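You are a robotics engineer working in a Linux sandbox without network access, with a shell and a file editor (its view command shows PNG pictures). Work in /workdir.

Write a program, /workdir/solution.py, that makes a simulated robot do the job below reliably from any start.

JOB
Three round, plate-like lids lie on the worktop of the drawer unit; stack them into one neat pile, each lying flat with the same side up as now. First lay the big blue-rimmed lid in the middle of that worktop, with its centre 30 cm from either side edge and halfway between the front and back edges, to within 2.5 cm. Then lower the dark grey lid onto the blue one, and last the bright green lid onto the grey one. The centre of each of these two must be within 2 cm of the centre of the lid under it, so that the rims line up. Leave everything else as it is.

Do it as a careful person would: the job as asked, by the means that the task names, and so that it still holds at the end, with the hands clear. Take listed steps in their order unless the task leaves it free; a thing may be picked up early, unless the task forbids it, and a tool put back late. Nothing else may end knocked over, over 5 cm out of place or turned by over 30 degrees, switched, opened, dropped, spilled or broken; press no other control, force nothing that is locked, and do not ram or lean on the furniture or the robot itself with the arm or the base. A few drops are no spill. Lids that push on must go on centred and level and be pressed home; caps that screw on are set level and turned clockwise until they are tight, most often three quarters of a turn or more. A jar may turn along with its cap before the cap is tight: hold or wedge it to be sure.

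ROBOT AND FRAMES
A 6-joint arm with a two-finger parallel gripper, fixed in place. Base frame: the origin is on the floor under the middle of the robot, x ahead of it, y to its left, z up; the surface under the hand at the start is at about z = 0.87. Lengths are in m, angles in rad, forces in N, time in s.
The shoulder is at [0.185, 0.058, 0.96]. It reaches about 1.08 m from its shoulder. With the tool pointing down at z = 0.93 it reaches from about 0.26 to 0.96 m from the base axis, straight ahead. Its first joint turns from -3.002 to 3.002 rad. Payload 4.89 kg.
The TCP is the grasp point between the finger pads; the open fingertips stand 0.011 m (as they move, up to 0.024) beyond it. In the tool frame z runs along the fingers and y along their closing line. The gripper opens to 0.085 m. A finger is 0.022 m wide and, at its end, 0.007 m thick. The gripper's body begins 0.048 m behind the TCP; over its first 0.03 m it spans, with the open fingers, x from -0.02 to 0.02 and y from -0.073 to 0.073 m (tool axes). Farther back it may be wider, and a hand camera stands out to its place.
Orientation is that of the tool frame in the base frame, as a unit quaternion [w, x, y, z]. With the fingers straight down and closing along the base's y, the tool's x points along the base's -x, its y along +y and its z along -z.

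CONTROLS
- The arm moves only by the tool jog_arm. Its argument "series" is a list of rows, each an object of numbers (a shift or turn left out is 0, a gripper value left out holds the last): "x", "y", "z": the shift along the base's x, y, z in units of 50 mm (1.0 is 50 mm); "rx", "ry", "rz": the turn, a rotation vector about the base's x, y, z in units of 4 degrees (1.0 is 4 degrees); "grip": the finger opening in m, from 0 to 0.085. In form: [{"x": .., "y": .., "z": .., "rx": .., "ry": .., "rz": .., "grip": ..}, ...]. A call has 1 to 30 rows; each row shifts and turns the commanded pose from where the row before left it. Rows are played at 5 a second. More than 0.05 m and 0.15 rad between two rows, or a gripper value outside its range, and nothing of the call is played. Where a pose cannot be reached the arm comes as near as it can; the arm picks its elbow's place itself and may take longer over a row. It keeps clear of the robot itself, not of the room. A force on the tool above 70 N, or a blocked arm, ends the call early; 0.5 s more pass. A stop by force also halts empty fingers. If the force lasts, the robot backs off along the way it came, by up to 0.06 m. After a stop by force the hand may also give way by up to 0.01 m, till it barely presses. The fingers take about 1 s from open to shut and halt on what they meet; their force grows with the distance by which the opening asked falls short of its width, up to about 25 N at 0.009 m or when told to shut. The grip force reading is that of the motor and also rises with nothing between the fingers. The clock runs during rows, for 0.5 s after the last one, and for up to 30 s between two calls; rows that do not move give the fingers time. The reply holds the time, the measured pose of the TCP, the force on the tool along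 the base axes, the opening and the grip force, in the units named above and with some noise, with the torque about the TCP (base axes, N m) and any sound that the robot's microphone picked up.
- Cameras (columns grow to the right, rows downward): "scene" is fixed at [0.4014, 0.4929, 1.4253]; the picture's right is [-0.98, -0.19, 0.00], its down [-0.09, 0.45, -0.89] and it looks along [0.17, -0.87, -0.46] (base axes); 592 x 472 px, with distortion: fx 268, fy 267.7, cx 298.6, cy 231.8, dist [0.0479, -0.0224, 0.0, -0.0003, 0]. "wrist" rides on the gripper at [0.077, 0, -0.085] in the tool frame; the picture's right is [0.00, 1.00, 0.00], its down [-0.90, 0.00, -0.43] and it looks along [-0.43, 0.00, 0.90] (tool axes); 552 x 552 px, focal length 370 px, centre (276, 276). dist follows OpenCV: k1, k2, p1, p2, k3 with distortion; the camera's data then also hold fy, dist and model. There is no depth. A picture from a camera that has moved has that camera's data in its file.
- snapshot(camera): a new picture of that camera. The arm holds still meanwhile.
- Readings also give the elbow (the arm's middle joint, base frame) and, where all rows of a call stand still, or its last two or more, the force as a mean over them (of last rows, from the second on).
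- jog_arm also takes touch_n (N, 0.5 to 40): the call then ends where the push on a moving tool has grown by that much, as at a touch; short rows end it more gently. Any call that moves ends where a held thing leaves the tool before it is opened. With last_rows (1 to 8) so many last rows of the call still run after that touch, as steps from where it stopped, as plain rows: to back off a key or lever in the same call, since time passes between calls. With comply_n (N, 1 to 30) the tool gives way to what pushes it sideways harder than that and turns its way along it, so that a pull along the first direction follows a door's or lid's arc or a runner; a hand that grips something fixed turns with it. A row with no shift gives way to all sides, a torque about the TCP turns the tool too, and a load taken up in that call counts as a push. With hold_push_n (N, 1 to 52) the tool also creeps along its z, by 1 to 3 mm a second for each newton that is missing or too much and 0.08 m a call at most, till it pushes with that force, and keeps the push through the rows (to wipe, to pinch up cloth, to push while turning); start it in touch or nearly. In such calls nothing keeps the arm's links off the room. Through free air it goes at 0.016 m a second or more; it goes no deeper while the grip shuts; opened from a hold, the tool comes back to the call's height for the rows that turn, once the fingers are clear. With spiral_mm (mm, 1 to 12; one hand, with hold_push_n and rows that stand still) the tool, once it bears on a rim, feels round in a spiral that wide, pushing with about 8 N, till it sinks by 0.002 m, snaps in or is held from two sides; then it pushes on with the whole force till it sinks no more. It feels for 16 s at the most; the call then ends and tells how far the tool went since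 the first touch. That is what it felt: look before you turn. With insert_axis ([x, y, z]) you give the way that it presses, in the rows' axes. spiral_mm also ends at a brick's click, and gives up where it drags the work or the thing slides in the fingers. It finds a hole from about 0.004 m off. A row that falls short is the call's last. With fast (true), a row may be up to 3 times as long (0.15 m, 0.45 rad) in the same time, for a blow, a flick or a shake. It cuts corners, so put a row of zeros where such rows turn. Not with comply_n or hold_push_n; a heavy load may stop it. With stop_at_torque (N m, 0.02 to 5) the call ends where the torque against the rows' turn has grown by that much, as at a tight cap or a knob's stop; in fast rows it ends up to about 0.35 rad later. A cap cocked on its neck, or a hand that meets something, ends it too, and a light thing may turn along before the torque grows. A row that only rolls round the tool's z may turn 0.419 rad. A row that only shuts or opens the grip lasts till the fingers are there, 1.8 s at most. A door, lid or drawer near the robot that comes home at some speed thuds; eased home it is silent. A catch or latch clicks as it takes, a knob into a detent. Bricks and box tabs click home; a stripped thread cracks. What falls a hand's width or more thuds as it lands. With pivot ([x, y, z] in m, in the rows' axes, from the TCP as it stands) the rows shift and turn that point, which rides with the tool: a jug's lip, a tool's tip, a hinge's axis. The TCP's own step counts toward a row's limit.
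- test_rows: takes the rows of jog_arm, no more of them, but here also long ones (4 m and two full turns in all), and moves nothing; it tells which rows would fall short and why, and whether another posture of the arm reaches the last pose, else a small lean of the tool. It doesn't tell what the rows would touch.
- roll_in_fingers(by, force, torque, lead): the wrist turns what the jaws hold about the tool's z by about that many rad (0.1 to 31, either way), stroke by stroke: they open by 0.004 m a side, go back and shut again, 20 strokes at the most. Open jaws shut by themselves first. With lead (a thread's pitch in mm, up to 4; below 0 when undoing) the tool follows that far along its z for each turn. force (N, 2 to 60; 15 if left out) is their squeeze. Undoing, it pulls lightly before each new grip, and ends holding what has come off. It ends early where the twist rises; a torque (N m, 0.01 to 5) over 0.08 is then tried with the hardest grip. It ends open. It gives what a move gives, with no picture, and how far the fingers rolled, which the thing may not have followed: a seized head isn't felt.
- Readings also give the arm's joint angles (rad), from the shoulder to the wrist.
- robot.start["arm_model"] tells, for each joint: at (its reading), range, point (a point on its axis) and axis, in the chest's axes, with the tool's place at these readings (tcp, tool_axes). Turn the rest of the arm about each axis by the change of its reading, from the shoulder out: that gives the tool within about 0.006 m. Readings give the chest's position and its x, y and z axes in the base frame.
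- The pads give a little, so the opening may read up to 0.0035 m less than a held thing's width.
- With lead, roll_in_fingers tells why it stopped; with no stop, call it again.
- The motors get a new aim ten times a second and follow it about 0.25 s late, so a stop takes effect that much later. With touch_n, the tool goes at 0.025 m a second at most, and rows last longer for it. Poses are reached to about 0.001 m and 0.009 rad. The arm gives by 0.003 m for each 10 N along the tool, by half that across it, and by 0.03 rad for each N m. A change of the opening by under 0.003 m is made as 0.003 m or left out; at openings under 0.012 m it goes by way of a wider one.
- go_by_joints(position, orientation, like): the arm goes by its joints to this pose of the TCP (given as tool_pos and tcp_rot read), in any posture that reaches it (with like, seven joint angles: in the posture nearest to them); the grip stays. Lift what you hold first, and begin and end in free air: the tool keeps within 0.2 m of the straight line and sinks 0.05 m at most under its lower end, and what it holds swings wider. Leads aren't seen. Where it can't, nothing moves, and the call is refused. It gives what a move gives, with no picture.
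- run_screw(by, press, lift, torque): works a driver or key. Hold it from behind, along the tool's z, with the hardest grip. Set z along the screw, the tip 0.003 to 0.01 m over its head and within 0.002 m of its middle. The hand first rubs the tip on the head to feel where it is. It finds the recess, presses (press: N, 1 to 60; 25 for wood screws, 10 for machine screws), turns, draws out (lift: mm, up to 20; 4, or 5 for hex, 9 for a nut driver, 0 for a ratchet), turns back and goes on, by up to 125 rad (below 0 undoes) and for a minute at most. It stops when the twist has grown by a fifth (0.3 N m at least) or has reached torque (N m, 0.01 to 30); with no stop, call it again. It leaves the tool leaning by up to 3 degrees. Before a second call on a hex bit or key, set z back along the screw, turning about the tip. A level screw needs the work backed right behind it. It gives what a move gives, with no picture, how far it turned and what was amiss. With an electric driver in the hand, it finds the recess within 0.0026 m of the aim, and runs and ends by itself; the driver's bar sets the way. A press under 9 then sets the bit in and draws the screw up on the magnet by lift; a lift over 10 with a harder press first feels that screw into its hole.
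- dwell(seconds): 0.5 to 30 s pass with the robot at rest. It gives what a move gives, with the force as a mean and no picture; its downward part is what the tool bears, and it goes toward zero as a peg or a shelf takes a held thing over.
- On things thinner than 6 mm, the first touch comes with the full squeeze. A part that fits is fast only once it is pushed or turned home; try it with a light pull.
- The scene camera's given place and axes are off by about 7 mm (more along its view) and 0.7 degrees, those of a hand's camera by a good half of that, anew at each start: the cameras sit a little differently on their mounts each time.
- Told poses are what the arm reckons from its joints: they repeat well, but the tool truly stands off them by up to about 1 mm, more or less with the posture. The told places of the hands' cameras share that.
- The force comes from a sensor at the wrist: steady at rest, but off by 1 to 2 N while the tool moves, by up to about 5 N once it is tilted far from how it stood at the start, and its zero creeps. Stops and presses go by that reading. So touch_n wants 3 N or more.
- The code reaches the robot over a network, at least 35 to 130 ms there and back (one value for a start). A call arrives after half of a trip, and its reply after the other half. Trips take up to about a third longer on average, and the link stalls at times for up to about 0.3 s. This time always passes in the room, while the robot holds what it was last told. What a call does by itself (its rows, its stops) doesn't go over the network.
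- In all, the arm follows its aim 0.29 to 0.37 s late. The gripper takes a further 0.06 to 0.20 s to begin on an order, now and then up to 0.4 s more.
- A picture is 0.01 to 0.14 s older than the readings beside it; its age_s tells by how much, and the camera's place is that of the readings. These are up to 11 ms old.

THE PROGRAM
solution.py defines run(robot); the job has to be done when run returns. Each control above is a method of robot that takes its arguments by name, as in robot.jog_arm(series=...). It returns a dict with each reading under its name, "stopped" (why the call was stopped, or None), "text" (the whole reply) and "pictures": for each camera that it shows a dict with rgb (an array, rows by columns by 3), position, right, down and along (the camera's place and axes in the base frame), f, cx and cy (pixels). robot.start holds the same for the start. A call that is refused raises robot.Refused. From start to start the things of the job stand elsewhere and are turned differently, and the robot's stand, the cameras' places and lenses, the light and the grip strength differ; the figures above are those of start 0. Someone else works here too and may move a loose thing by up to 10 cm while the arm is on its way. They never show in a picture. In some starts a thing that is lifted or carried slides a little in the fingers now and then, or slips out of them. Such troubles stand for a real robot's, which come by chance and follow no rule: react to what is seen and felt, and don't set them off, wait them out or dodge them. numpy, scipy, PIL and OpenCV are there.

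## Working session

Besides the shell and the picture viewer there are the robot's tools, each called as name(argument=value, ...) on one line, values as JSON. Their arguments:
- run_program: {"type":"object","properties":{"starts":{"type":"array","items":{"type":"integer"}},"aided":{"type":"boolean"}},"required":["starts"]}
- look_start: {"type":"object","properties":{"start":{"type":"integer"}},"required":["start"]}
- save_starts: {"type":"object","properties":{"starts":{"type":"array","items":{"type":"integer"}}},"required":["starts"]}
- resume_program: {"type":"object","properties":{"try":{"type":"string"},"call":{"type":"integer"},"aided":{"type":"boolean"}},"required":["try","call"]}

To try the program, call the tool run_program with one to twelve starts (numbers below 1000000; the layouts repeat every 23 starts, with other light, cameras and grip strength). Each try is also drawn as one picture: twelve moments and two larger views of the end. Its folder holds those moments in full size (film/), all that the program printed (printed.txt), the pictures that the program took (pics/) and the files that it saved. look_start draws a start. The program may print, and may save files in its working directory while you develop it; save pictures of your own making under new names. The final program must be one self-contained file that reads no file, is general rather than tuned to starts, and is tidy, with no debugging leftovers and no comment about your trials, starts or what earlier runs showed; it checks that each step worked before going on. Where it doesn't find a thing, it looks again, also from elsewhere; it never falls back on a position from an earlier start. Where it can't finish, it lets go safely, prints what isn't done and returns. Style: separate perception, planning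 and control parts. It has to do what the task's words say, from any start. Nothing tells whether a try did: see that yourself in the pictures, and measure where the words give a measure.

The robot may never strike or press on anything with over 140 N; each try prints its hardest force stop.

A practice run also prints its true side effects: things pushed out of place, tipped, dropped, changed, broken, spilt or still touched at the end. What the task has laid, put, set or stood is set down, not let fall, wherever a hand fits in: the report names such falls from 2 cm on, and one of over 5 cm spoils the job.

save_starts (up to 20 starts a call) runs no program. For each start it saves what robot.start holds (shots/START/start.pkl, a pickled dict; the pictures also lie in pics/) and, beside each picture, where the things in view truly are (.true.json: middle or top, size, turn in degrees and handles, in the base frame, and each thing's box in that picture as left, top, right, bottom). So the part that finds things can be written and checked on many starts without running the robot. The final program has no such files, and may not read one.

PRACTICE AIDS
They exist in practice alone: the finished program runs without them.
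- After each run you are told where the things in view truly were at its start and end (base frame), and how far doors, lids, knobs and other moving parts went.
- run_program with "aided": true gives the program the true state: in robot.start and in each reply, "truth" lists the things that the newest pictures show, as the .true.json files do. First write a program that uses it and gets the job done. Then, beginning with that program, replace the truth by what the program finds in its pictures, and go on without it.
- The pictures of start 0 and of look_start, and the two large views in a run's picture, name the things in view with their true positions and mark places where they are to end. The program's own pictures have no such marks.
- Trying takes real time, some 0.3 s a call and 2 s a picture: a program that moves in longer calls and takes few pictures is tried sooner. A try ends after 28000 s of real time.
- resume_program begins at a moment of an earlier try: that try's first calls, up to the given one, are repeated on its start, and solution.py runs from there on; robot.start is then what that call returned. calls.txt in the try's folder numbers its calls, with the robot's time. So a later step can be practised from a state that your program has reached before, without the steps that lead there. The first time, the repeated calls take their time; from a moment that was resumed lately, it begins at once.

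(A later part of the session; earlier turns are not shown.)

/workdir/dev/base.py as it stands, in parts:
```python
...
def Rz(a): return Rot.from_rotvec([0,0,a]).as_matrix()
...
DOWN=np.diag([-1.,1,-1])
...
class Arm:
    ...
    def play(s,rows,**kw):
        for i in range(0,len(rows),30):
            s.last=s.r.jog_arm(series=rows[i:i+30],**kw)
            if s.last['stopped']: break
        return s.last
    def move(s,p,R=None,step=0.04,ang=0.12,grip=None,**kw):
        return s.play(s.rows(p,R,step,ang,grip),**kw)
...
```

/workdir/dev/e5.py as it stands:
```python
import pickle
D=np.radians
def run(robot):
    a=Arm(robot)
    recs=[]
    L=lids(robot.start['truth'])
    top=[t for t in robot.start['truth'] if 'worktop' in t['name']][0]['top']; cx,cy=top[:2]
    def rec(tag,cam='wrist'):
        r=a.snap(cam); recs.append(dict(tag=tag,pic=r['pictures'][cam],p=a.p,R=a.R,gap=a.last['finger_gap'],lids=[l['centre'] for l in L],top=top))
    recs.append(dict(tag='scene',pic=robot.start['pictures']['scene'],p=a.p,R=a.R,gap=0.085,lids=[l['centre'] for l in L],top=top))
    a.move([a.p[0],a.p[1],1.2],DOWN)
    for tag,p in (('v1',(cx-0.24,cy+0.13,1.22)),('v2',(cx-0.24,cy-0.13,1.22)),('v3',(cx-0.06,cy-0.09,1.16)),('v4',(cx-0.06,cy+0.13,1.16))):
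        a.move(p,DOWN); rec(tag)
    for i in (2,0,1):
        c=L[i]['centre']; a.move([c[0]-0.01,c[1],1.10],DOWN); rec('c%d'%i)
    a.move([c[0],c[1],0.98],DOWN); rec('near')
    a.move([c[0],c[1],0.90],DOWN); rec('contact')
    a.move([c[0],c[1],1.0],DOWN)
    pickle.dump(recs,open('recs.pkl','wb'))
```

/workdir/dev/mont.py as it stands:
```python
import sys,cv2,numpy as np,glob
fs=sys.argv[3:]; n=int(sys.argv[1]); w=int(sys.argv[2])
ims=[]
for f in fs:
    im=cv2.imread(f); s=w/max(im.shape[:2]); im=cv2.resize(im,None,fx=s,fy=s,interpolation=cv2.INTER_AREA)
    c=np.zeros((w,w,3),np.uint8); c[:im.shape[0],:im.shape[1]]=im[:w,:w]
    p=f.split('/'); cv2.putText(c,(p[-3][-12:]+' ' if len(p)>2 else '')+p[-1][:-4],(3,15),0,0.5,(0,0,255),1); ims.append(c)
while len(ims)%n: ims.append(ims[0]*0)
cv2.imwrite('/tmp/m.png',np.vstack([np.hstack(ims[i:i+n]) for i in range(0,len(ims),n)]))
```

View /tmp/m.png

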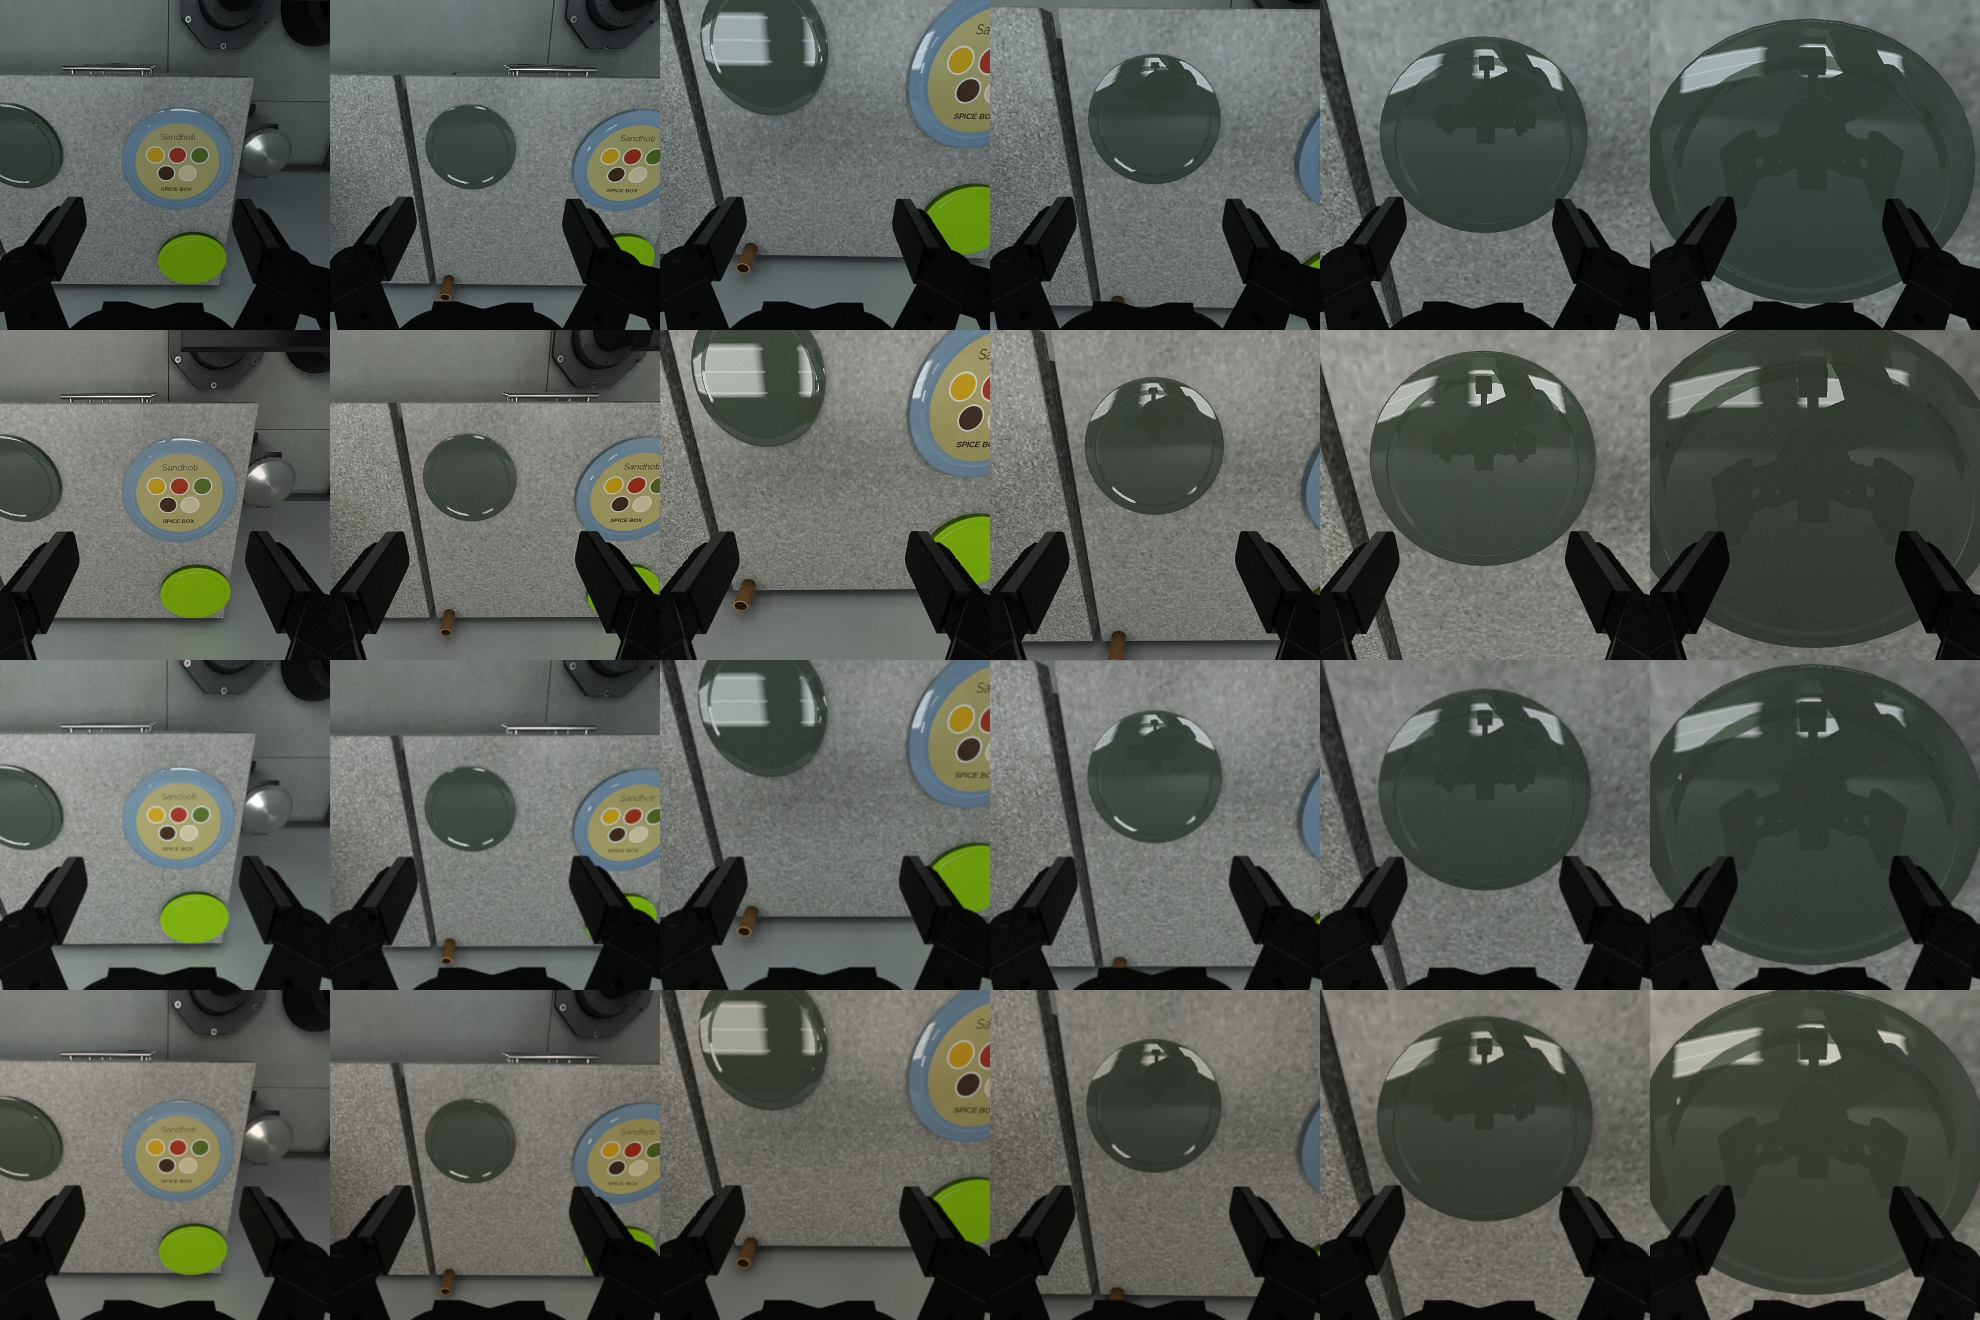

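```bash
cd /workdir
cat > dev/p0_head.py <<'E'
"""Stack the blue, the grey and the green lid in the middle of the drawer unit's worktop.

The lids are too wide for the gripper, so each is slid over the front edge, pinched by its
faces, carried low and set down far edge first. The program looks again after every action
and takes its next action from what it sees.
"""
from dataclasses import dataclass

import cv2
import numpy as np
from scipy.optimize import least_squares
from scipy.signal import fftconvolve
from scipy.sparse import coo_matrix
from scipy.sparse.csgraph import dijkstra
from scipy.spatial.transform import Rotation

# The things of the job (m).
LIDS = ("blue", "grey", "green")            # from the bottom of the pile to its top
RADIUS = {"blue": 0.120, "grey": 0.095, "green": 0.093}
THICKNESS = 0.013
WORKTOP_HALF = np.array([0.280, 0.296])     # half its depth, half its width
WORKTOP_HEIGHT = 0.87                       # nominal; the first touch refines it

UP = np.array([0.0, 0.0, 1.0])


def unit(angle):
    """The level unit vector (x, y) of a heading, or one for each of several."""
    return np.stack([np.cos(angle), np.sin(angle)], axis=-1)


def at_height(xy, z):
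    xy = np.asarray(xy, float)
    return np.concatenate([xy, np.broadcast_to(z, xy.shape[:-1])[..., None]], axis=-1)


def distance(a, b):
    return np.linalg.norm(np.asarray(a) - np.asarray(b), axis=-1)


def grid(centre, half, cell):
    """Points (x, y) of a grid around a centre; x grows along the first index."""
    counts = np.round(np.broadcast_to(half, 2) / cell).astype(int)
    steps = [np.arange(-n, n + 1) * cell for n in counts]
    return np.stack(np.meshgrid(*steps, indexing="ij"), axis=-1) + centre


@dataclass
class Worktop:
    """Its own coordinates run from the centre to the back and to the left."""
    centre: np.ndarray
    heading: float

    @property
    def axes(self):
        return unit(self.heading + np.array([0.0, np.pi / 2]))

    def to_base(self, local):
        return self.centre + np.asarray(local) @ self.axes

    def to_local(self, xy):
        return (np.asarray(xy) - self.centre) @ self.axes.T


E
cat > dev/p1_perc.py <<'E'
# ======================================================================================
# Perception
# ======================================================================================

RIM_ANGLES = np.linspace(0, 2 * np.pi, 120, endpoint=False)
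EDGE_NORMALS = np.array([[1.0, 0.0], [-1.0, 0.0], [0.0, 1.0], [0.0, -1.0]])


def ramp(value, zero, one):
    return np.clip((value - zero) / (one - zero), 0.0, 1.0)


class View:
    """A picture and its camera. The mount is the camera's true shift and turn in its own axes."""

    def __init__(self, picture, hand=None):
        self.picture = picture
        self.rgb = cv2.GaussianBlur(np.asarray(picture["rgb"], np.float32), (0, 0), 0.8)
        self.focal = np.array([picture["f"], picture.get("fy", picture["f"])], float)
        self.middle = np.array([picture["cx"], picture["cy"]], float)
        self.set_mount(np.zeros(6))
        self.clear = np.ones(self.rgb.shape[:2], np.float32)
        if hand is not None:
            self.clear[self.hand_mask(*hand)] = 0.0

    def set_mount(self, mount):
        told = np.column_stack([self.picture[axis] for axis in ("right", "down", "along")])
        self.position = np.asarray(self.picture["position"], float) + told @ mount[:3]
        self.axes = told @ Rotation.from_rotvec(mount[3:]).as_matrix()

    def rays(self, pixels):
        """Base directions through pixels of the hand's camera, which has no distortion."""
        return at_height((pixels - self.middle) / self.focal, 1.0) @ self.axes.T

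    def to_plane(self, pixels, z):
        rays = self.rays(pixels)
        return self.position[:2] + rays[..., :2] * ((z - self.position[2]) / rays[..., 2])[..., None]

    def to_pixels(self, points):
        local = (points - self.position) @ self.axes
        depth = np.maximum(local[..., 2], 1e-3)
        x, y = local[..., 0] / depth, local[..., 1] / depth
        k1, k2, p1, p2, k3 = self.picture.get("dist", np.zeros(5))
        r2 = x * x + y * y
        gain = 1 + r2 * (k1 + r2 * (k2 + r2 * k3))
        bent = np.stack([x * gain + 2 * p1 * x * y + p2 * (r2 + 2 * x * x),
                         y * gain + 2 * p2 * x * y + p1 * (r2 + 2 * y * y)], axis=-1)
        return np.where((r2 < 2.5)[..., None], bent * self.focal + self.middle, -10.0)

    def sample(self, points):
        """Colours at a two-dimensional array of base points, and which of them are in view."""
        pixels = self.to_pixels(points).astype(np.float32)
        return (cv2.remap(self.rgb, pixels, None, cv2.INTER_LINEAR, borderMode=cv2.BORDER_REPLICATE),
                cv2.remap(self.clear, pixels, None, cv2.INTER_LINEAR) > 0.99)

    def hand_mask(self, tcp, tool, gap):
        """The dark pixels around where the gripper stands in the picture."""
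        rows, columns = self.rgb.shape[:2]
        rays = self.rays(np.stack(np.meshgrid(np.arange(columns), np.arange(rows)), axis=-1)) @ tool
        origin = (self.position - tcp) @ tool
        half = gap / 2
        boxes = [((-0.045, -0.09, -0.15), (0.024, 0.09, -0.048))]
        for side in (-1, 1):
            boxes.append(((-0.02, side * (half - 0.011), -0.05), (0.02, side * (half + 0.028), 0.03)))
            boxes.append(((-0.02, side * (half - 0.011), -0.06), (0.028, side * 0.09, -0.005)))
        near_hand = np.zeros((rows, columns), bool)
        for box in boxes:
            hits = (np.array(box)[:, None, None, :] - origin) / np.where(rays == 0, 1e-9, rays)
            near_hand |= hits.min(axis=0).max(axis=-1) < hits.max(axis=0).min(axis=-1)
        brightness = self.rgb.mean(axis=-1)
        dark = (near_hand & (brightness < 0.45 * np.median(brightness[~near_hand]))).astype(np.uint8)
        dark = cv2.morphologyEx(dark, cv2.MORPH_CLOSE, np.ones((21, 21), np.uint8))
        return cv2.dilate(dark, np.ones((9, 9), np.uint8)) > 0


def neutral_colour(views):
    """The colour that grey has in these pictures; most of the room is grey."""
    pixels = np.concatenate([view.rgb[view.clear > 0][::7] for view in views]) + 1.0
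    shares = np.median(pixels / pixels.sum(axis=1, keepdims=True), axis=0)
    return shares / shares.mean()


def likeness(name, rgb, neutral):
    """How much each colour looks like the rim of this lid, from 0 to 1."""
    balanced = rgb / neutral
    total = balanced.sum(axis=-1) + 10.0
    red, green, blue = np.moveaxis(balanced, -1, 0) / total
    if name == "blue":
        return ramp(blue - red, 0.04, 0.10)
    if name == "green":
        return ramp(green - blue, 0.12, 0.25) * ramp(green - red, 0.04, 0.09)
    return (ramp(green - red, 0.012, 0.035) * ramp(green - blue, 0.0, 0.02)
            * ramp(green - blue, 0.16, 0.10))


def rim_scores(name, views, neutral, centre, half, top):
    """For a grid of centres: the share of this lid's rim that the pictures show there."""
    cell = 0.004
    points = grid(centre, half + RADIUS[name], cell)
    total, count = np.zeros(points.shape[:2]), np.zeros(points.shape[:2])
    for view in views:
        rgb, seen = view.sample(at_height(points, top))
        total += likeness(name, cv2.GaussianBlur(rgb, (0, 0), 0.7), neutral) * seen
        count += seen
    alike = total / np.maximum(count, 1)
    beyond = distance(grid((0, 0), RADIUS[name] + 0.032, cell), (0, 0)) - RADIUS[name]
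    inner, outer = (beyond > -0.020) & (beyond < -0.002), (beyond > 0.010) & (beyond < 0.028)
    return points, fftconvolve(alike, inner / inner.sum() - outer / outer.sum(), mode="same")


@dataclass
class Outline:
    """Pixels on a lid's outline in one view, with the height of the rim that each lies on."""
    view: View
    pixels: np.ndarray
    heights: np.ndarray
    angles: np.ndarray

    def points(self):
        return self.view.to_plane(self.pixels, self.heights)

    def select(self, keep):
        return Outline(self.view, self.pixels[keep], self.heights[keep], self.angles[keep])


def trace_outline(name, view, neutral, centre, foot, reach):
    """Finds the outline within reach of where a lid with this centre would have it."""
    step, band = 0.001, 4
    normals = unit(RIM_ANGLES)
    faces_camera = np.sum(normals * (view.position[:2] - centre), axis=1) > RADIUS[name]
    heights = np.where(faces_camera, foot, foot + THICKNESS)
    count = round(reach / step) + band
    radii = RADIUS[name] + step * np.arange(-count, count + 1)
    points = at_height(centre + normals[:, None] * radii[:, None], heights[:, None])
    rgb, seen = view.sample(points)

    bands = np.lib.stride_tricks.sliding_window_view(rgb, band, axis=1).mean(axis=-1)
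    inside, outside = bands[:, :-band - 1], bands[:, band + 1:]
    contrast = np.linalg.norm(inside - outside, axis=-1) / (np.linalg.norm(inside + outside, axis=-1) + 20)
    change = likeness(name, inside, neutral) - likeness(name, outside, neutral)
    strength = contrast * ramp(change, 0.1, 0.5) * (seen[:, :-2 * band] & seen[:, 2 * band:])
    best = strength.argmax(axis=1)
    rays = np.arange(len(best))
    outline = Outline(view, view.to_pixels(points[rays, best + band]), heights, RIM_ANGLES)
    return outline.select(strength[rays, best] > 0.04)


@dataclass
class Sighting:
    centre: np.ndarray
    share: float            # of the rim that was seen
    outlines: list


def fit_lid(name, views, neutral, centre, foot):
    """Fits the lid's circle to its outline near a guessed centre."""
    for reach, slack in ((0.018, 0.003), (0.008, 0.0015)):
        outlines = [trace_outline(name, view, neutral, centre, foot, reach) for view in views]
        points = np.concatenate([outline.points() for outline in outlines])
        if len(points) < 12:
            return Sighting(centre, 0.0, [])
        centre = least_squares(lambda c: distance(points, c) - RADIUS[name], centre,
                               loss="cauchy", f_scale=slack, x_scale=0.01).x
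    outlines = [o.select(abs(distance(o.points(), centre) - RADIUS[name]) < 0.004) for o in outlines]
    angles = np.unique(np.concatenate([outline.angles for outline in outlines]))
    return Sighting(centre, len(angles) / len(RIM_ANGLES), outlines)


def find_lid(name, views, neutral, centre, half, foot):
    """The best sighting of a lid within half (m) of a centre."""
    points, scores = rim_scores(name, views, neutral, centre, half, foot + THICKNESS)
    sightings = []
    for _ in range(3):
        guess = points.reshape(-1, 2)[scores.argmax()]
        sightings.append(fit_lid(name, views, neutral, guess, foot))
        scores[distance(points, guess) < 0.03] = -1.0
    return max(sightings, key=lambda sighting: sighting.share)


def calibrate_mount(sightings):
    """The mount of the hand's camera with which all outlines of each lid make one circle."""
    spread = np.array([0.005, 0.005, 0.008, 0.008, 0.008, 0.008])

    def errors(unknowns):
        mount, centres = unknowns[:6], unknowns[6:].reshape(-1, 2)
        parts = [mount / spread * 2]
        for (name, sighting), centre in zip(sightings, centres):
            for outline in sighting.outlines:
                outline.view.set_mount(mount)
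                parts.append((distance(outline.points(), centre) - RADIUS[name]) / 0.001)
        return np.concatenate(parts)

    guess = np.concatenate([np.zeros(6)] + [sighting.centre for _, sighting in sightings])
    return least_squares(errors, guess, loss="soft_l1", x_scale=0.01).x[:6]


def edge_strengths(views, worktop, local, normal, z):
    """How much darker it gets just beyond these points of the worktop's plane; 0 where unseen."""
    total, count = 0.0, 0
    for view in views:
        inner, inner_seen = view.sample(at_height(worktop.to_base(local - 0.003 * normal), z))
        outer, outer_seen = view.sample(at_height(worktop.to_base(local + 0.003 * normal), z))
        seen = inner_seen & outer_seen
        fall = np.log((inner.mean(axis=-1) + 5) / (outer.mean(axis=-1) + 5))
        total, count = total + np.clip(fall, -0.3, 0.3) / 0.3 * seen, count + seen
    return total / np.maximum(count, 1)


def guess_worktop(views, near, z):
    """The place near a point where a rectangle of the worktop's size has four clear edges."""
    cell = 0.004
    local = grid((0, 0), 0.6, cell)
    steps = np.round(WORKTOP_HALF / cell).astype(int)
    best_score, best = -np.inf, None
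    for heading in np.radians(np.arange(-21, 21.1, 1.5)):
        frame = Worktop(near, heading)
        score = 0.0
        for normal in EDGE_NORMALS:
            window = np.where(normal == 0, 2 * steps + 1, 3)
            along = cv2.blur(edge_strengths(views, frame, local, normal, z), tuple(window[::-1].tolist()))
            score = score + np.sqrt(np.maximum(np.roll(along, (-normal * steps).astype(int), (0, 1)), 0))
        score[abs(local).max(axis=-1) > 0.28] = 0.0
        if score.max() > best_score:
            best_score = score.max()
            best = Worktop(frame.to_base(local.reshape(-1, 2)[score.argmax()]), heading)
    return best


def find_worktop(views, near, z):
    """Fits the worktop's four edges; None unless each of them shows."""
    rough = guess_worktop(views, near, z)
    offsets = np.arange(-0.014, 0.0141, 0.001)
    edges = []
    for normal in EDGE_NORMALS:
        along = normal[::-1] * WORKTOP_HALF * np.linspace(-0.96, 0.96, 240)[:, None]
        local = (normal * WORKTOP_HALF + along)[:, None] + offsets[:, None] * normal
        strength = edge_strengths(views, rough, local, normal, z).reshape(24, 10, -1).mean(axis=1)
        strength = cv2.GaussianBlur(strength, (9, 1), 2)
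        stretches = np.flatnonzero(strength.max(axis=1) > 0.3)
        if len(stretches) < 5:
            return None
        middles = local.reshape(24, 10, -1, 2).mean(axis=1)
        edges.append(rough.to_base(middles[stretches, strength[stretches].argmax(axis=1)]))

    def errors(unknowns):
        fitted = Worktop(unknowns[:2], unknowns[2])
        return np.concatenate([fitted.to_local(points) @ normal - abs(normal) @ unknowns[3:]
                               for points, normal in zip(edges, EDGE_NORMALS)])

    fit = least_squares(errors, [*rough.centre, rough.heading, *WORKTOP_HALF],
                        loss="cauchy", f_scale=0.002, x_scale=0.01)
    if np.median(abs(fit.fun)) > 0.003 or abs(fit.x[3:] - WORKTOP_HALF).max() > 0.008:
        return None
    return Worktop(fit.x[:2], fit.x[2])


E
cat > dev/t_perc.py <<'E'
import pickle,glob,time,sys
exec(open('dev/p0_head.py').read()+open('dev/p1_perc.py').read())
np.set_printoptions(precision=1,suppress=True,linewidth=200)
for f in sorted(glob.glob('runs/008_start*/recs.pkl')):
    R={r['tag']:r for r in pickle.load(open(f,'rb'))}
    t0=time.time()
    V={k:View(r['pic'],(r['p'],r['R'],r['gap'])) for k,r in R.items() if k!='scene'}
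    T=dict(zip(LIDS,[np.array(c[:2]) for c in R['v1']['lids']])); top=np.array(R['v1']['top'][:2])
    sv=[V['v1'],V['v2']]; nt=neutral_colour(sv)
    t1=time.time()
    S={n:find_lid(n,sv,nt,top,0.4,0.87) for n in LIDS}
    t2=time.time()
    print(f.split('/')[1][4:],'raw',*[f'{1000*(S[n].centre-T[n])}{S[n].share:.2f}' for n in LIDS],end=' ')
    S2=[(n,fit_lid(n,sv+[V['c%d'%i]]+([V['near']] if i==1 else []),nt,S[n].centre,0.87)) for i,n in enumerate(LIDS)]
    m=calibrate_mount(S2)
    for v in V.values(): v.set_mount(m)
    S={n:find_lid(n,sv,nt,top,0.4,0.87) for n in LIDS}
    t3=time.time()
    W=find_worktop(sv,top+[0.05,-0.07],0.87)
    t4=time.time()
    c=fit_lid('grey',[V['contact']],nt,T['grey']+[0.006,0.006],0.87)
    print('| m',1000*m,'|',*[f'{1000*(S[n].centre-T[n])}{S[n].share:.2f}' for n in LIDS],'W',None if W is None else (1000*(W.centre-top),round(float(np.degrees(W.heading)),1)),'ct',1000*(c.centre-T['grey']),round(c.share,2))
print(t1-t0,t2-t1,t3-t2,t4-t3)
E
python3 dev/t_perc.py
```

```text
start0 raw [-1.4  0.2]0.72 [-6.   1.2]0.74 [-3.6 -6. ]0.65 | m [-0.9  0.7 -7.4  0.4 -2.  -9.5] | [-1.9 -2.1]0.92 [-3.1 -3.8]0.86 [-1.7 -3.7]1.00 W (array([-3. , -2.7]), 0.1) ct [-0.7 -3.7] 0.6
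start10 raw [6.1 1.8]0.93 [ 4.9 -1. ]0.78 [12.9  4.6]0.93 | m [ 0.4  0.5  5.2  0.4 -3.7  0.8] | [ 6.  -0.5]0.90 [ 5.4 -2.1]0.80 [10.2  2.1]0.95 W None ct [9.7 0.5] 0.32
start12 raw [-0.5  0. ]1.00 [-1.7 -3.4]0.96 [3.5 1.9]0.81 | m [ 0.7 -0.1  3.5  1.6  1.   2.2] | [-1.8  0.7]0.97 [-3.2 -1.5]0.94 [0.3 1.7]0.81 W None ct [0.7 0.6] 0.33
start14 raw [-8.6 -1.9]0.71 [-7.7 -3.1]0.70 [-7.  -1.6]0.67 | m [ 0.9 -0.5 -5.9 -0.9  1.   0.3] | [-6.5 -0.4]0.98 [-6.7 -2.3]0.92 [-5.6  0.4]0.93 W None ct [-4.9 -0.2] 0.62
start16 raw [-3.4 -6.8]0.97 [-3.3 -7.9]0.81 [-3.3 -6.1]0.93 | m [ 1.4  0.   1.9 -5.5  8.1  3.8] | [-0.1 -1.3]0.97 [-0.8 -2.8]0.83 [ 2.1 -0.3]0.92 W None ct [ 2.3 -0.5] 0.47
start21 raw [-1.2  1.1]0.88 [-4.  -1.4]0.64 [-6.6 -1.1]0.70 | m [-0.7  1.6 -3.  -2.7  2.6 -6.6] | [1.  1.4]0.88 [-0.1 -0.5]0.89 [0.9 2.1]0.87 W None ct [1.2 1.7] 0.62
start3 raw [5.3 9. ]0.98 [3.2 6.9]0.78 [5.1 8.5]0.88 | m [ 1.4 -0.2 -3.2  2.4  0.3 -4.8] | [2.9 9.7]0.99 [2.1 8.5]0.81 [ 3.9 11.2]0.90 W None ct [4.2 9.1] 0.62
start30 raw [0.6 9.6]0.98 [1.4 7.9]0.93 [ 0.5 13.5]0.84 | m [ 0.  -0.3 -0.9  0.1 -6.8  4.3] | [0.7 6.3]0.97 [0.3 4.8]0.93 [1.  8.1]0.86 W None ct [2.6 6. ] 0.61
start45 raw [2.2 1.7]0.92 [-0.7  0.4]0.84 [1.7 0.6]0.92 | m [-0.3 -2.2  1.8 -6.7 -0.9 -6.4] | [2.6 0.5]0.92 [ 1.4 -0.9]0.84 [3.8 1. ]0.94 W None ct [4.8 0.8] 0.53
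start55 raw [-7.  -2.5]0.72 [-9.4 -5.4]0.60 [-10.6  -6.3]0.57 | m [-0.6 -0.3 -4.6 -4.9  6.7 -1.6] | [-6.1  0.2]1.00 [-10.6  -1. ]0.85 [-6.9  0.2]1.00 W None ct [-4.8 -0.8] 0.58
start6 raw [4.3 1.2]0.93 [ 1.  -0.2]0.81 [ 7.6 -0.5]0.92 | m [ 1.3  0.   2.6  1.5 -1.1 -8.8] | [2.5 1.1]0.95 [ 1.  -0.5]0.80 [3.6 1.4]0.92 W None ct [4.2 1.4] 0.53
start66 raw [-1.4 -5.7]0.95 [ 0.7 -7.5]0.79 [-5.  -3.7]0.62 | m [ 0.4  5.6 -1.9 -1.7  2.6  7.1] | [ 6.5 -3.1]0.94 [ 5.5 -5.3]0.80 [ 7.6 -2.2]0.88 W None ct [ 7.7 -3.1] 0.66
1.4798638820648193 0.1336653232574463 0.21105694770812988 3.5806260108947754
```

```bash
cd /workdir; cat > /tmp/w.py <<'E'
import pickle,glob,time,sys
exec(open('dev/p0_head.py').read()+open('dev/p1_perc.py').read().replace("    if np.median(abs(fit.fun))","    print('   fit',fit.x*1000,np.median(abs(fit.fun))*1000,[len(e) for e in edges],rough)\n    if np.median(abs(fit.fun))").replace("        if len(stretches) < 5:\n","        if len(stretches) < 5:\n            print('few',normal,rough)\n"))
np.set_printoptions(precision=3,suppress=True,linewidth=200)
ims=[]
for s in (10,14,55):
    R={r['tag']:r for r in pickle.load(open(f'runs/008_start{s}/recs.pkl','rb'))}
    V={k:View(r['pic'],(r['p'],r['R'],r['gap'])) for k,r in R.items() if k in('v1','v2')}
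    top=np.array(R['v1']['top'][:2]); print(top)
    find_worktop(list(V.values()),top+[0.05,-0.07],0.87)
    for v in V.values():
        rgb,seen=v.sample(at_height(grid(top,0.36,0.0015),0.87)); rgb[~seen]*=[1,0.5,0.5]; ims.append(np.clip(rgb[...,::-1]*1.4,0,255).astype(np.uint8))
cv2.imwrite('/tmp/m.png',np.vstack([np.hstack(ims[0::2]),np.hstack(ims[1::2])]))
E
python3 /tmp/w.py
```

```text
[ 0.548 -0.38 ]
few [1. 0.] Worktop(centre=array([ 0.542, -0.378]), heading=np.float64(0.0))
[ 0.648 -0.43 ]
   fit [ 639.697 -432.254    3.52   285.663  297.866] 0.35483665745150716 [23, 24, 20, 9] Worktop(centre=array([ 0.638, -0.432]), heading=np.float64(0.0))
[ 0.598 -0.38 ]
   fit [ 584.492 -383.832   -4.824  284.115  297.93 ] 0.3566902496144331 [24, 24, 18, 9] Worktop(centre=array([ 0.584, -0.382]), heading=np.float64(0.0))
```

View /tmp/m.png

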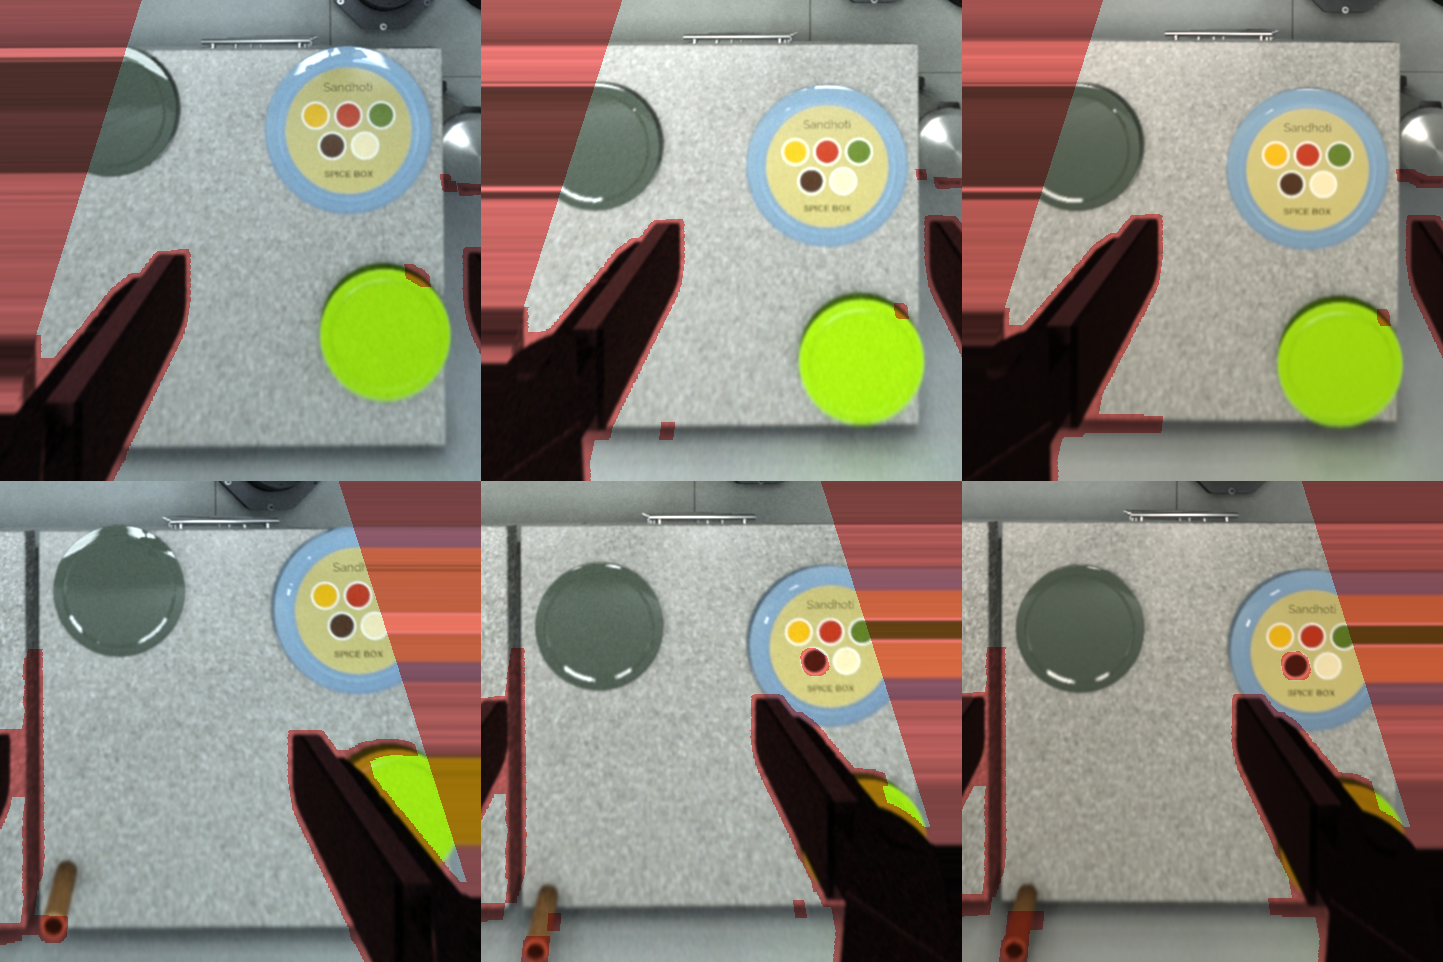

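```bash
cd /workdir; python3 - <<'E'
s=open('dev/e5.py').read()
i=s.index("    for tag,p in"); j=s.index("    pickle.dump")
s=s[:i]+'''    for tag,p,h in (('v1',(cx-0.24,cy+0.13,1.22),0),('v2',(cx-0.24,cy-0.13,1.22),0),('v3',(cx-0.02,cy-0.04,1.16),90),('v4',(cx-0.02,cy+0.10,1.16),-90)):
        a.move(p,Rz(D(h/2))@DOWN if 0 else Rz(D(h))@DOWN) if h>=0 else (a.move(a.p,DOWN),a.move(p,Rz(D(h))@DOWN)); rec(tag)
    c=L[0]['centre']; a.move([c[0],c[1],1.0],DOWN); rec('near')
    a.move([c[0],c[1],0.90],DOWN,grip=0.05); a.play([{}]*3); rec('contact')
    a.move([c[0],c[1],1.0],DOWN)
'''+s[j:]
open('dev/e5.py','w').write(s)
E
cat dev/base.py dev/e5.py > solution.py
```

```text
(no output)
```

run_program(starts=[3,10,14,55,66], aided=true)

```text
start 3: the program ran to its end; ended at 26 s after 16 calls; force stops 0; side effects: none; picture: runs/009_start3/film.png
truly, at the start (base frame, m): container lid middle [0.406, -0.27, 0.876], turned 90.0 degrees; supply unit worktop top [0.598, -0.43, 0.87], turned -90.0 degrees; container lid middle [0.376, -0.61, 0.876], turned 90.0 degrees; container lid middle [0.696, -0.22, 0.876], turned 90.0 degrees
truly, at the end (base frame, m): container lid middle [0.406, -0.27, 0.876], turned 90.0 degrees; supply unit worktop top [0.598, -0.43, 0.87], turned -90.0 degrees; container lid middle [0.376, -0.61, 0.876], turned 90.0 degrees; container lid middle [0.696, -0.22, 0.876], turned 90.0 degrees; top supply unit drawer middle [0.532, -0.43, 0.744], slid to 0.0 (shut 0.0, open 0.445); second supply unit drawer middle [0.532, -0.43, 0.609], slid to 0.0 (shut 0.0, open 0.445)
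truly, parts that move: top supply unit drawer slides from 0 (shut) to 445 (open) mm: 0 at the start, 0 to 0 on the way, 0 at the end; second supply unit drawer slides from 0 (shut) to 445 (open) mm: 0 at the start, 0 to 0 on the way, 0 at the end

start 10: the program ran to its end; ended at 25 s after 16 calls; force stops 0; side effects: none; picture: runs/009_start10/film.png
truly, at the start (base frame, m): container lid middle [0.374, -0.22, 0.876], turned 90.0 degrees; supply unit worktop top [0.548, -0.38, 0.87], turned -90.0 degrees; container lid middle [0.344, -0.56, 0.876], turned 90.0 degrees; container lid middle [0.664, -0.17, 0.876], turned 90.0 degrees
truly, at the end (base frame, m): container lid middle [0.374, -0.22, 0.876], turned 90.0 degrees; supply unit worktop top [0.548, -0.38, 0.87], turned -90.0 degrees; container lid middle [0.344, -0.56, 0.876], turned 90.0 degrees; container lid middle [0.664, -0.17, 0.876], turned 90.0 degrees; top supply unit drawer middle [0.482, -0.38, 0.744], slid to 0.0 (shut 0.0, open 0.445); second supply unit drawer middle [0.482, -0.38, 0.609], slid to 0.0 (shut 0.0, open 0.445)
truly, parts that move: top supply unit drawer slides from 0 (shut) to 445 (open) mm: 0 at the start, 0 to 0 on the way, 0 at the end; second supply unit drawer slides from 0 (shut) to 445 (open) mm: 0 at the start, 0 to 0 on the way, 0 at the end

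start 14: the program ran to its end; ended at 26 s after 16 calls; force stops 0; side effects: none; picture: runs/009_start14/film.png
truly, at the start (base frame, m): container lid middle [0.537, -0.27, 0.876], turned 90.0 degrees; supply unit worktop top [0.648, -0.43, 0.87], turned -90.0 degrees; container lid middle [0.507, -0.61, 0.876], turned 90.0 degrees; container lid middle [0.827, -0.22, 0.876], turned 90.0 degrees
truly, at the end (base frame, m): container lid middle [0.537, -0.27, 0.876], turned 90.0 degrees; supply unit worktop top [0.648, -0.43, 0.87], turned -90.0 degrees; container lid middle [0.507, -0.61, 0.876], turned 90.0 degrees; container lid middle [0.827, -0.22, 0.876], turned 90.0 degrees; top supply unit drawer middle [0.582, -0.43, 0.744], slid to 0.0 (shut 0.0, open 0.445)
truly, parts that move: top supply unit drawer slides from 0 (shut) to 445 (open) mm: 0 at the start, 0 to 0 on the way, 0 at the end

start 55: the program ran to its end; ended at 24 s after 16 calls; force stops 0; side effects: none; picture: runs/009_start55/film.png
truly, at the start (base frame, m): container lid middle [0.495, -0.22, 0.876], turned 90.0 degrees; supply unit worktop top [0.598, -0.38, 0.87], turned -90.0 degrees; container lid middle [0.465, -0.56, 0.876], turned 90.0 degrees; container lid middle [0.785, -0.17, 0.876], turned 90.0 degrees
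truly, at the end (base frame, m): container lid middle [0.495, -0.22, 0.876], turned 90.0 degrees; supply unit worktop top [0.598, -0.38, 0.87], turned -90.0 degrees; container lid middle [0.465, -0.56, 0.876], turned 90.0 degrees; container lid middle [0.785, -0.17, 0.876], turned 90.0 degrees; top supply unit drawer middle [0.532, -0.38, 0.744], slid to 0.0 (shut 0.0, open 0.445); second supply unit drawer middle [0.532, -0.38, 0.609], slid to 0.0 (shut 0.0, open 0.445)
truly, parts that move: top supply unit drawer slides from 0 (shut) to 445 (open) mm: 0 at the start, 0 to 0 on the way, 0 at the end; second supply unit drawer slides from 0 (shut) to 445 (open) mm: 0 at the start, 0 to 0 on the way, 0 at the end

start 66: the program ran to its end; ended at 26 s after 16 calls; force stops 0; side effects: none; picture: runs/009_start66/film.png
truly, at the start (base frame, m): container lid middle [0.464, -0.27, 0.876], turned 90.0 degrees; supply unit worktop top [0.648, -0.43, 0.87], turned -90.0 degrees; container lid middle [0.434, -0.61, 0.876], turned 90.0 degrees; container lid middle [0.754, -0.22, 0.876], turned 90.0 degrees
truly, at the end (base frame, m): container lid middle [0.464, -0.27, 0.876], turned 90.0 degrees; supply unit worktop top [0.648, -0.43, 0.87], turned -90.0 degrees; container lid middle [0.434, -0.61, 0.876], turned 90.0 degrees; container lid middle [0.754, -0.22, 0.876], turned 90.0 degrees; top supply unit drawer middle [0.582, -0.43, 0.744], slid to 0.0 (shut 0.0, open 0.445)
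truly, parts that move: top supply unit drawer slides from 0 (shut) to 445 (open) mm: 0 at the start, 0 to 0 on the way, 0 at the end
```

```bash
cd /workdir; cat > dev/t_perc.py <<'E'
import pickle,glob,time,sys
exec(open('dev/p0_head.py').read()+open('dev/p1_perc.py').read().replace("    if np.median(abs(fit.fun))","    print('   fit',fit.x[3:]*1000,round(np.median(abs(fit.fun))*1000,1),[len(e) for e in edges])\n    if np.median(abs(fit.fun))"))
np.set_printoptions(precision=1,suppress=True,linewidth=200)
for f in sorted(glob.glob('runs/009_start*/recs.pkl')):
    R={r['tag']:r for r in pickle.load(open(f,'rb'))}
    V={k:View(r['pic'],(r['p'],r['R'],r['gap'])) for k,r in R.items() if k!='scene'}
    T=dict(zip(LIDS,[np.array(c[:2]) for c in R['v1']['lids']])); top=np.array(R['v1']['top'][:2])
    sv=[V['v1'],V['v2'],V['v3'],V['v4']]; nt=neutral_colour(sv)
    for use in (sv,sv+[V['near']]):
      for v in V.values(): v.set_mount(np.zeros(6))
      for it in range(2):
        S={n:find_lid(n,sv,nt,top,0.4,0.87) for n in LIDS}
        S2=[(n,fit_lid(n,[v],nt,S[n].centre,0.87)) for n in LIDS for v in use]
        S2=[(n,Sighting(S[n].centre,1,[s.outlines[0] for k,s in S2 if k==n and s.share>0.25])) for n in LIDS]
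        m=calibrate_mount(S2)
        for v in V.values(): v.set_mount(m)
      S={n:find_lid(n,sv,nt,top,0.4,0.87) for n in LIDS}
      W=find_worktop(sv,top+[0.05,-0.07],0.87)
      c=fit_lid('blue',[V['contact']],nt,T['blue']+[0.006,0.006],0.87)
      print(f.split('/')[1][4:],'| m',1000*m,'|',*[f'{1000*(S[n].centre-T[n])}{S[n].share:.2f}' for n in LIDS],'W',None if W is None else (1000*(W.centre-top),round(float(np.degrees(W.heading)),1)),'ct',1000*(c.centre-T['blue']),round(c.share,2))
E
python3 dev/t_perc.py
```

```text
start10 | m [ 0.1 -3.3  3.3  4.8 -0.3  2.6] | [-1.   1.2]0.94 [-1.  -1.2]0.81 [1.8 3.4]1.00 W None ct [6. 6.] 0.0
start10 | m [ 1.5 -4.2  4.3  2.8 -3.1  2.5] | [-1.   1.3]0.93 [-0.9 -1.3]0.79 [1.7 3. ]1.00 W None ct [6. 6.] 0.0
start14 | m [ 1.8  0.3 -6.6 -9.3  0.9  1.2] | [-1.1  0.7]1.00 [-1.5 -1.5]0.97 [3.2 3.2]1.00 W None ct [6. 6.] 0.0
start14 | m [  2.1   0.1  -5.7 -10.    0.1   0.7] | [-1.1  0.4]1.00 [-1.3 -1.6]0.97 [3. 3.]1.00 W None ct [6. 6.] 0.0
start3 | m [-9.7 -3.7 -4.8  0.2  3.2 -5.2] | [-0.2  0.8]1.00 [-0.7 -1.7]0.83 [1.9 2.4]1.00 W None ct [ 1.6 -2.2] 0.1
start3 | m [-8.  -5.2 -4.1 -2.8 -0.1 -4.9] | [-0.2  0.8]1.00 [-0.8 -1.6]0.83 [2.  2.2]1.00 W None ct [-0.5  1. ] 0.0
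start55 | m [ -0.2  -0.2  -4.2 -14.    5.4  -7.6] | [-2.5  0.4]1.00 [-2.8 -2.8]1.00 [2.3 2.4]1.00 W None ct [6. 6.] 0.0
start55 | m [  1.2  -0.3  -3.6 -14.5   2.5  -7.4] | [-2.2  0.2]1.00 [-2.8 -2.8]1.00 [1.9 2. ]1.00 W None ct [6. 6.] 0.0
start66 | m [ 5.1 -0.7 -6.9 -2.8  2.8  7.7] | [-0.5  2. ]0.98 [-1.3 -0.9]0.82 [2.7 3.4]1.00 W None ct [6. 6.] 0.0
start66 | m [ 6.3 -1.6 -5.9 -4.9  0.6  8.2] | [-0.3  2.1]0.97 [-1.3 -0.8]0.82 [2.7 3.1]1.00 W None ct [6. 6.] 0.0
```

```bash
cd /workdir; cat > /tmp/w.py <<'E'
import pickle,glob,time,sys
exec(open('dev/p0_head.py').read()+open('dev/p1_perc.py').read().replace("        if len(stretches) < 5:\n","        print(normal,len(stretches),offsets[strength.mean(axis=0).argmax()],rough)\n        if len(stretches) < 5:\n"))
np.set_printoptions(precision=3,suppress=True,linewidth=200)
R={r['tag']:r for r in pickle.load(open(f'runs/009_start14/recs.pkl','rb'))}
V={k:View(r['pic'],(r['p'],r['R'],r['gap'])) for k,r in R.items() if k!='scene'}
for v in V.values(): v.set_mount(np.array([2.1,0.1,-5.7,-10,0.1,0.7])/1000)
top=np.array(R['v1']['top'][:2]); print(top)
sv=[V[k] for k in ('v1','v2','v3','v4')]
find_worktop(sv,top+[0.05,-0.07],0.87)
ims=[]
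for v in sv:
    rgb,seen=v.sample(at_height(grid(top,0.36,0.002),0.87)); rgb[~seen]*=[1,0.5,0.5]; im=np.clip(rgb[...,::-1]*1.4,0,255).astype(np.uint8); cv2.rectangle(im,(180-148,40),(180+148,320),(0,255,255),1); ims.append(im)
ims.append(cv2.resize(R['contact']['pic']['rgb'][...,::-1],(361,361)))
cv2.imwrite('/tmp/m.png',np.hstack(ims))
E
python3 /tmp/w.py
```

```text
[ 0.648 -0.43 ]
[1. 0.] 2 -1.214306433183765e-17 Worktop(centre=array([ 0.634, -0.432]), heading=np.float64(0.0))
```

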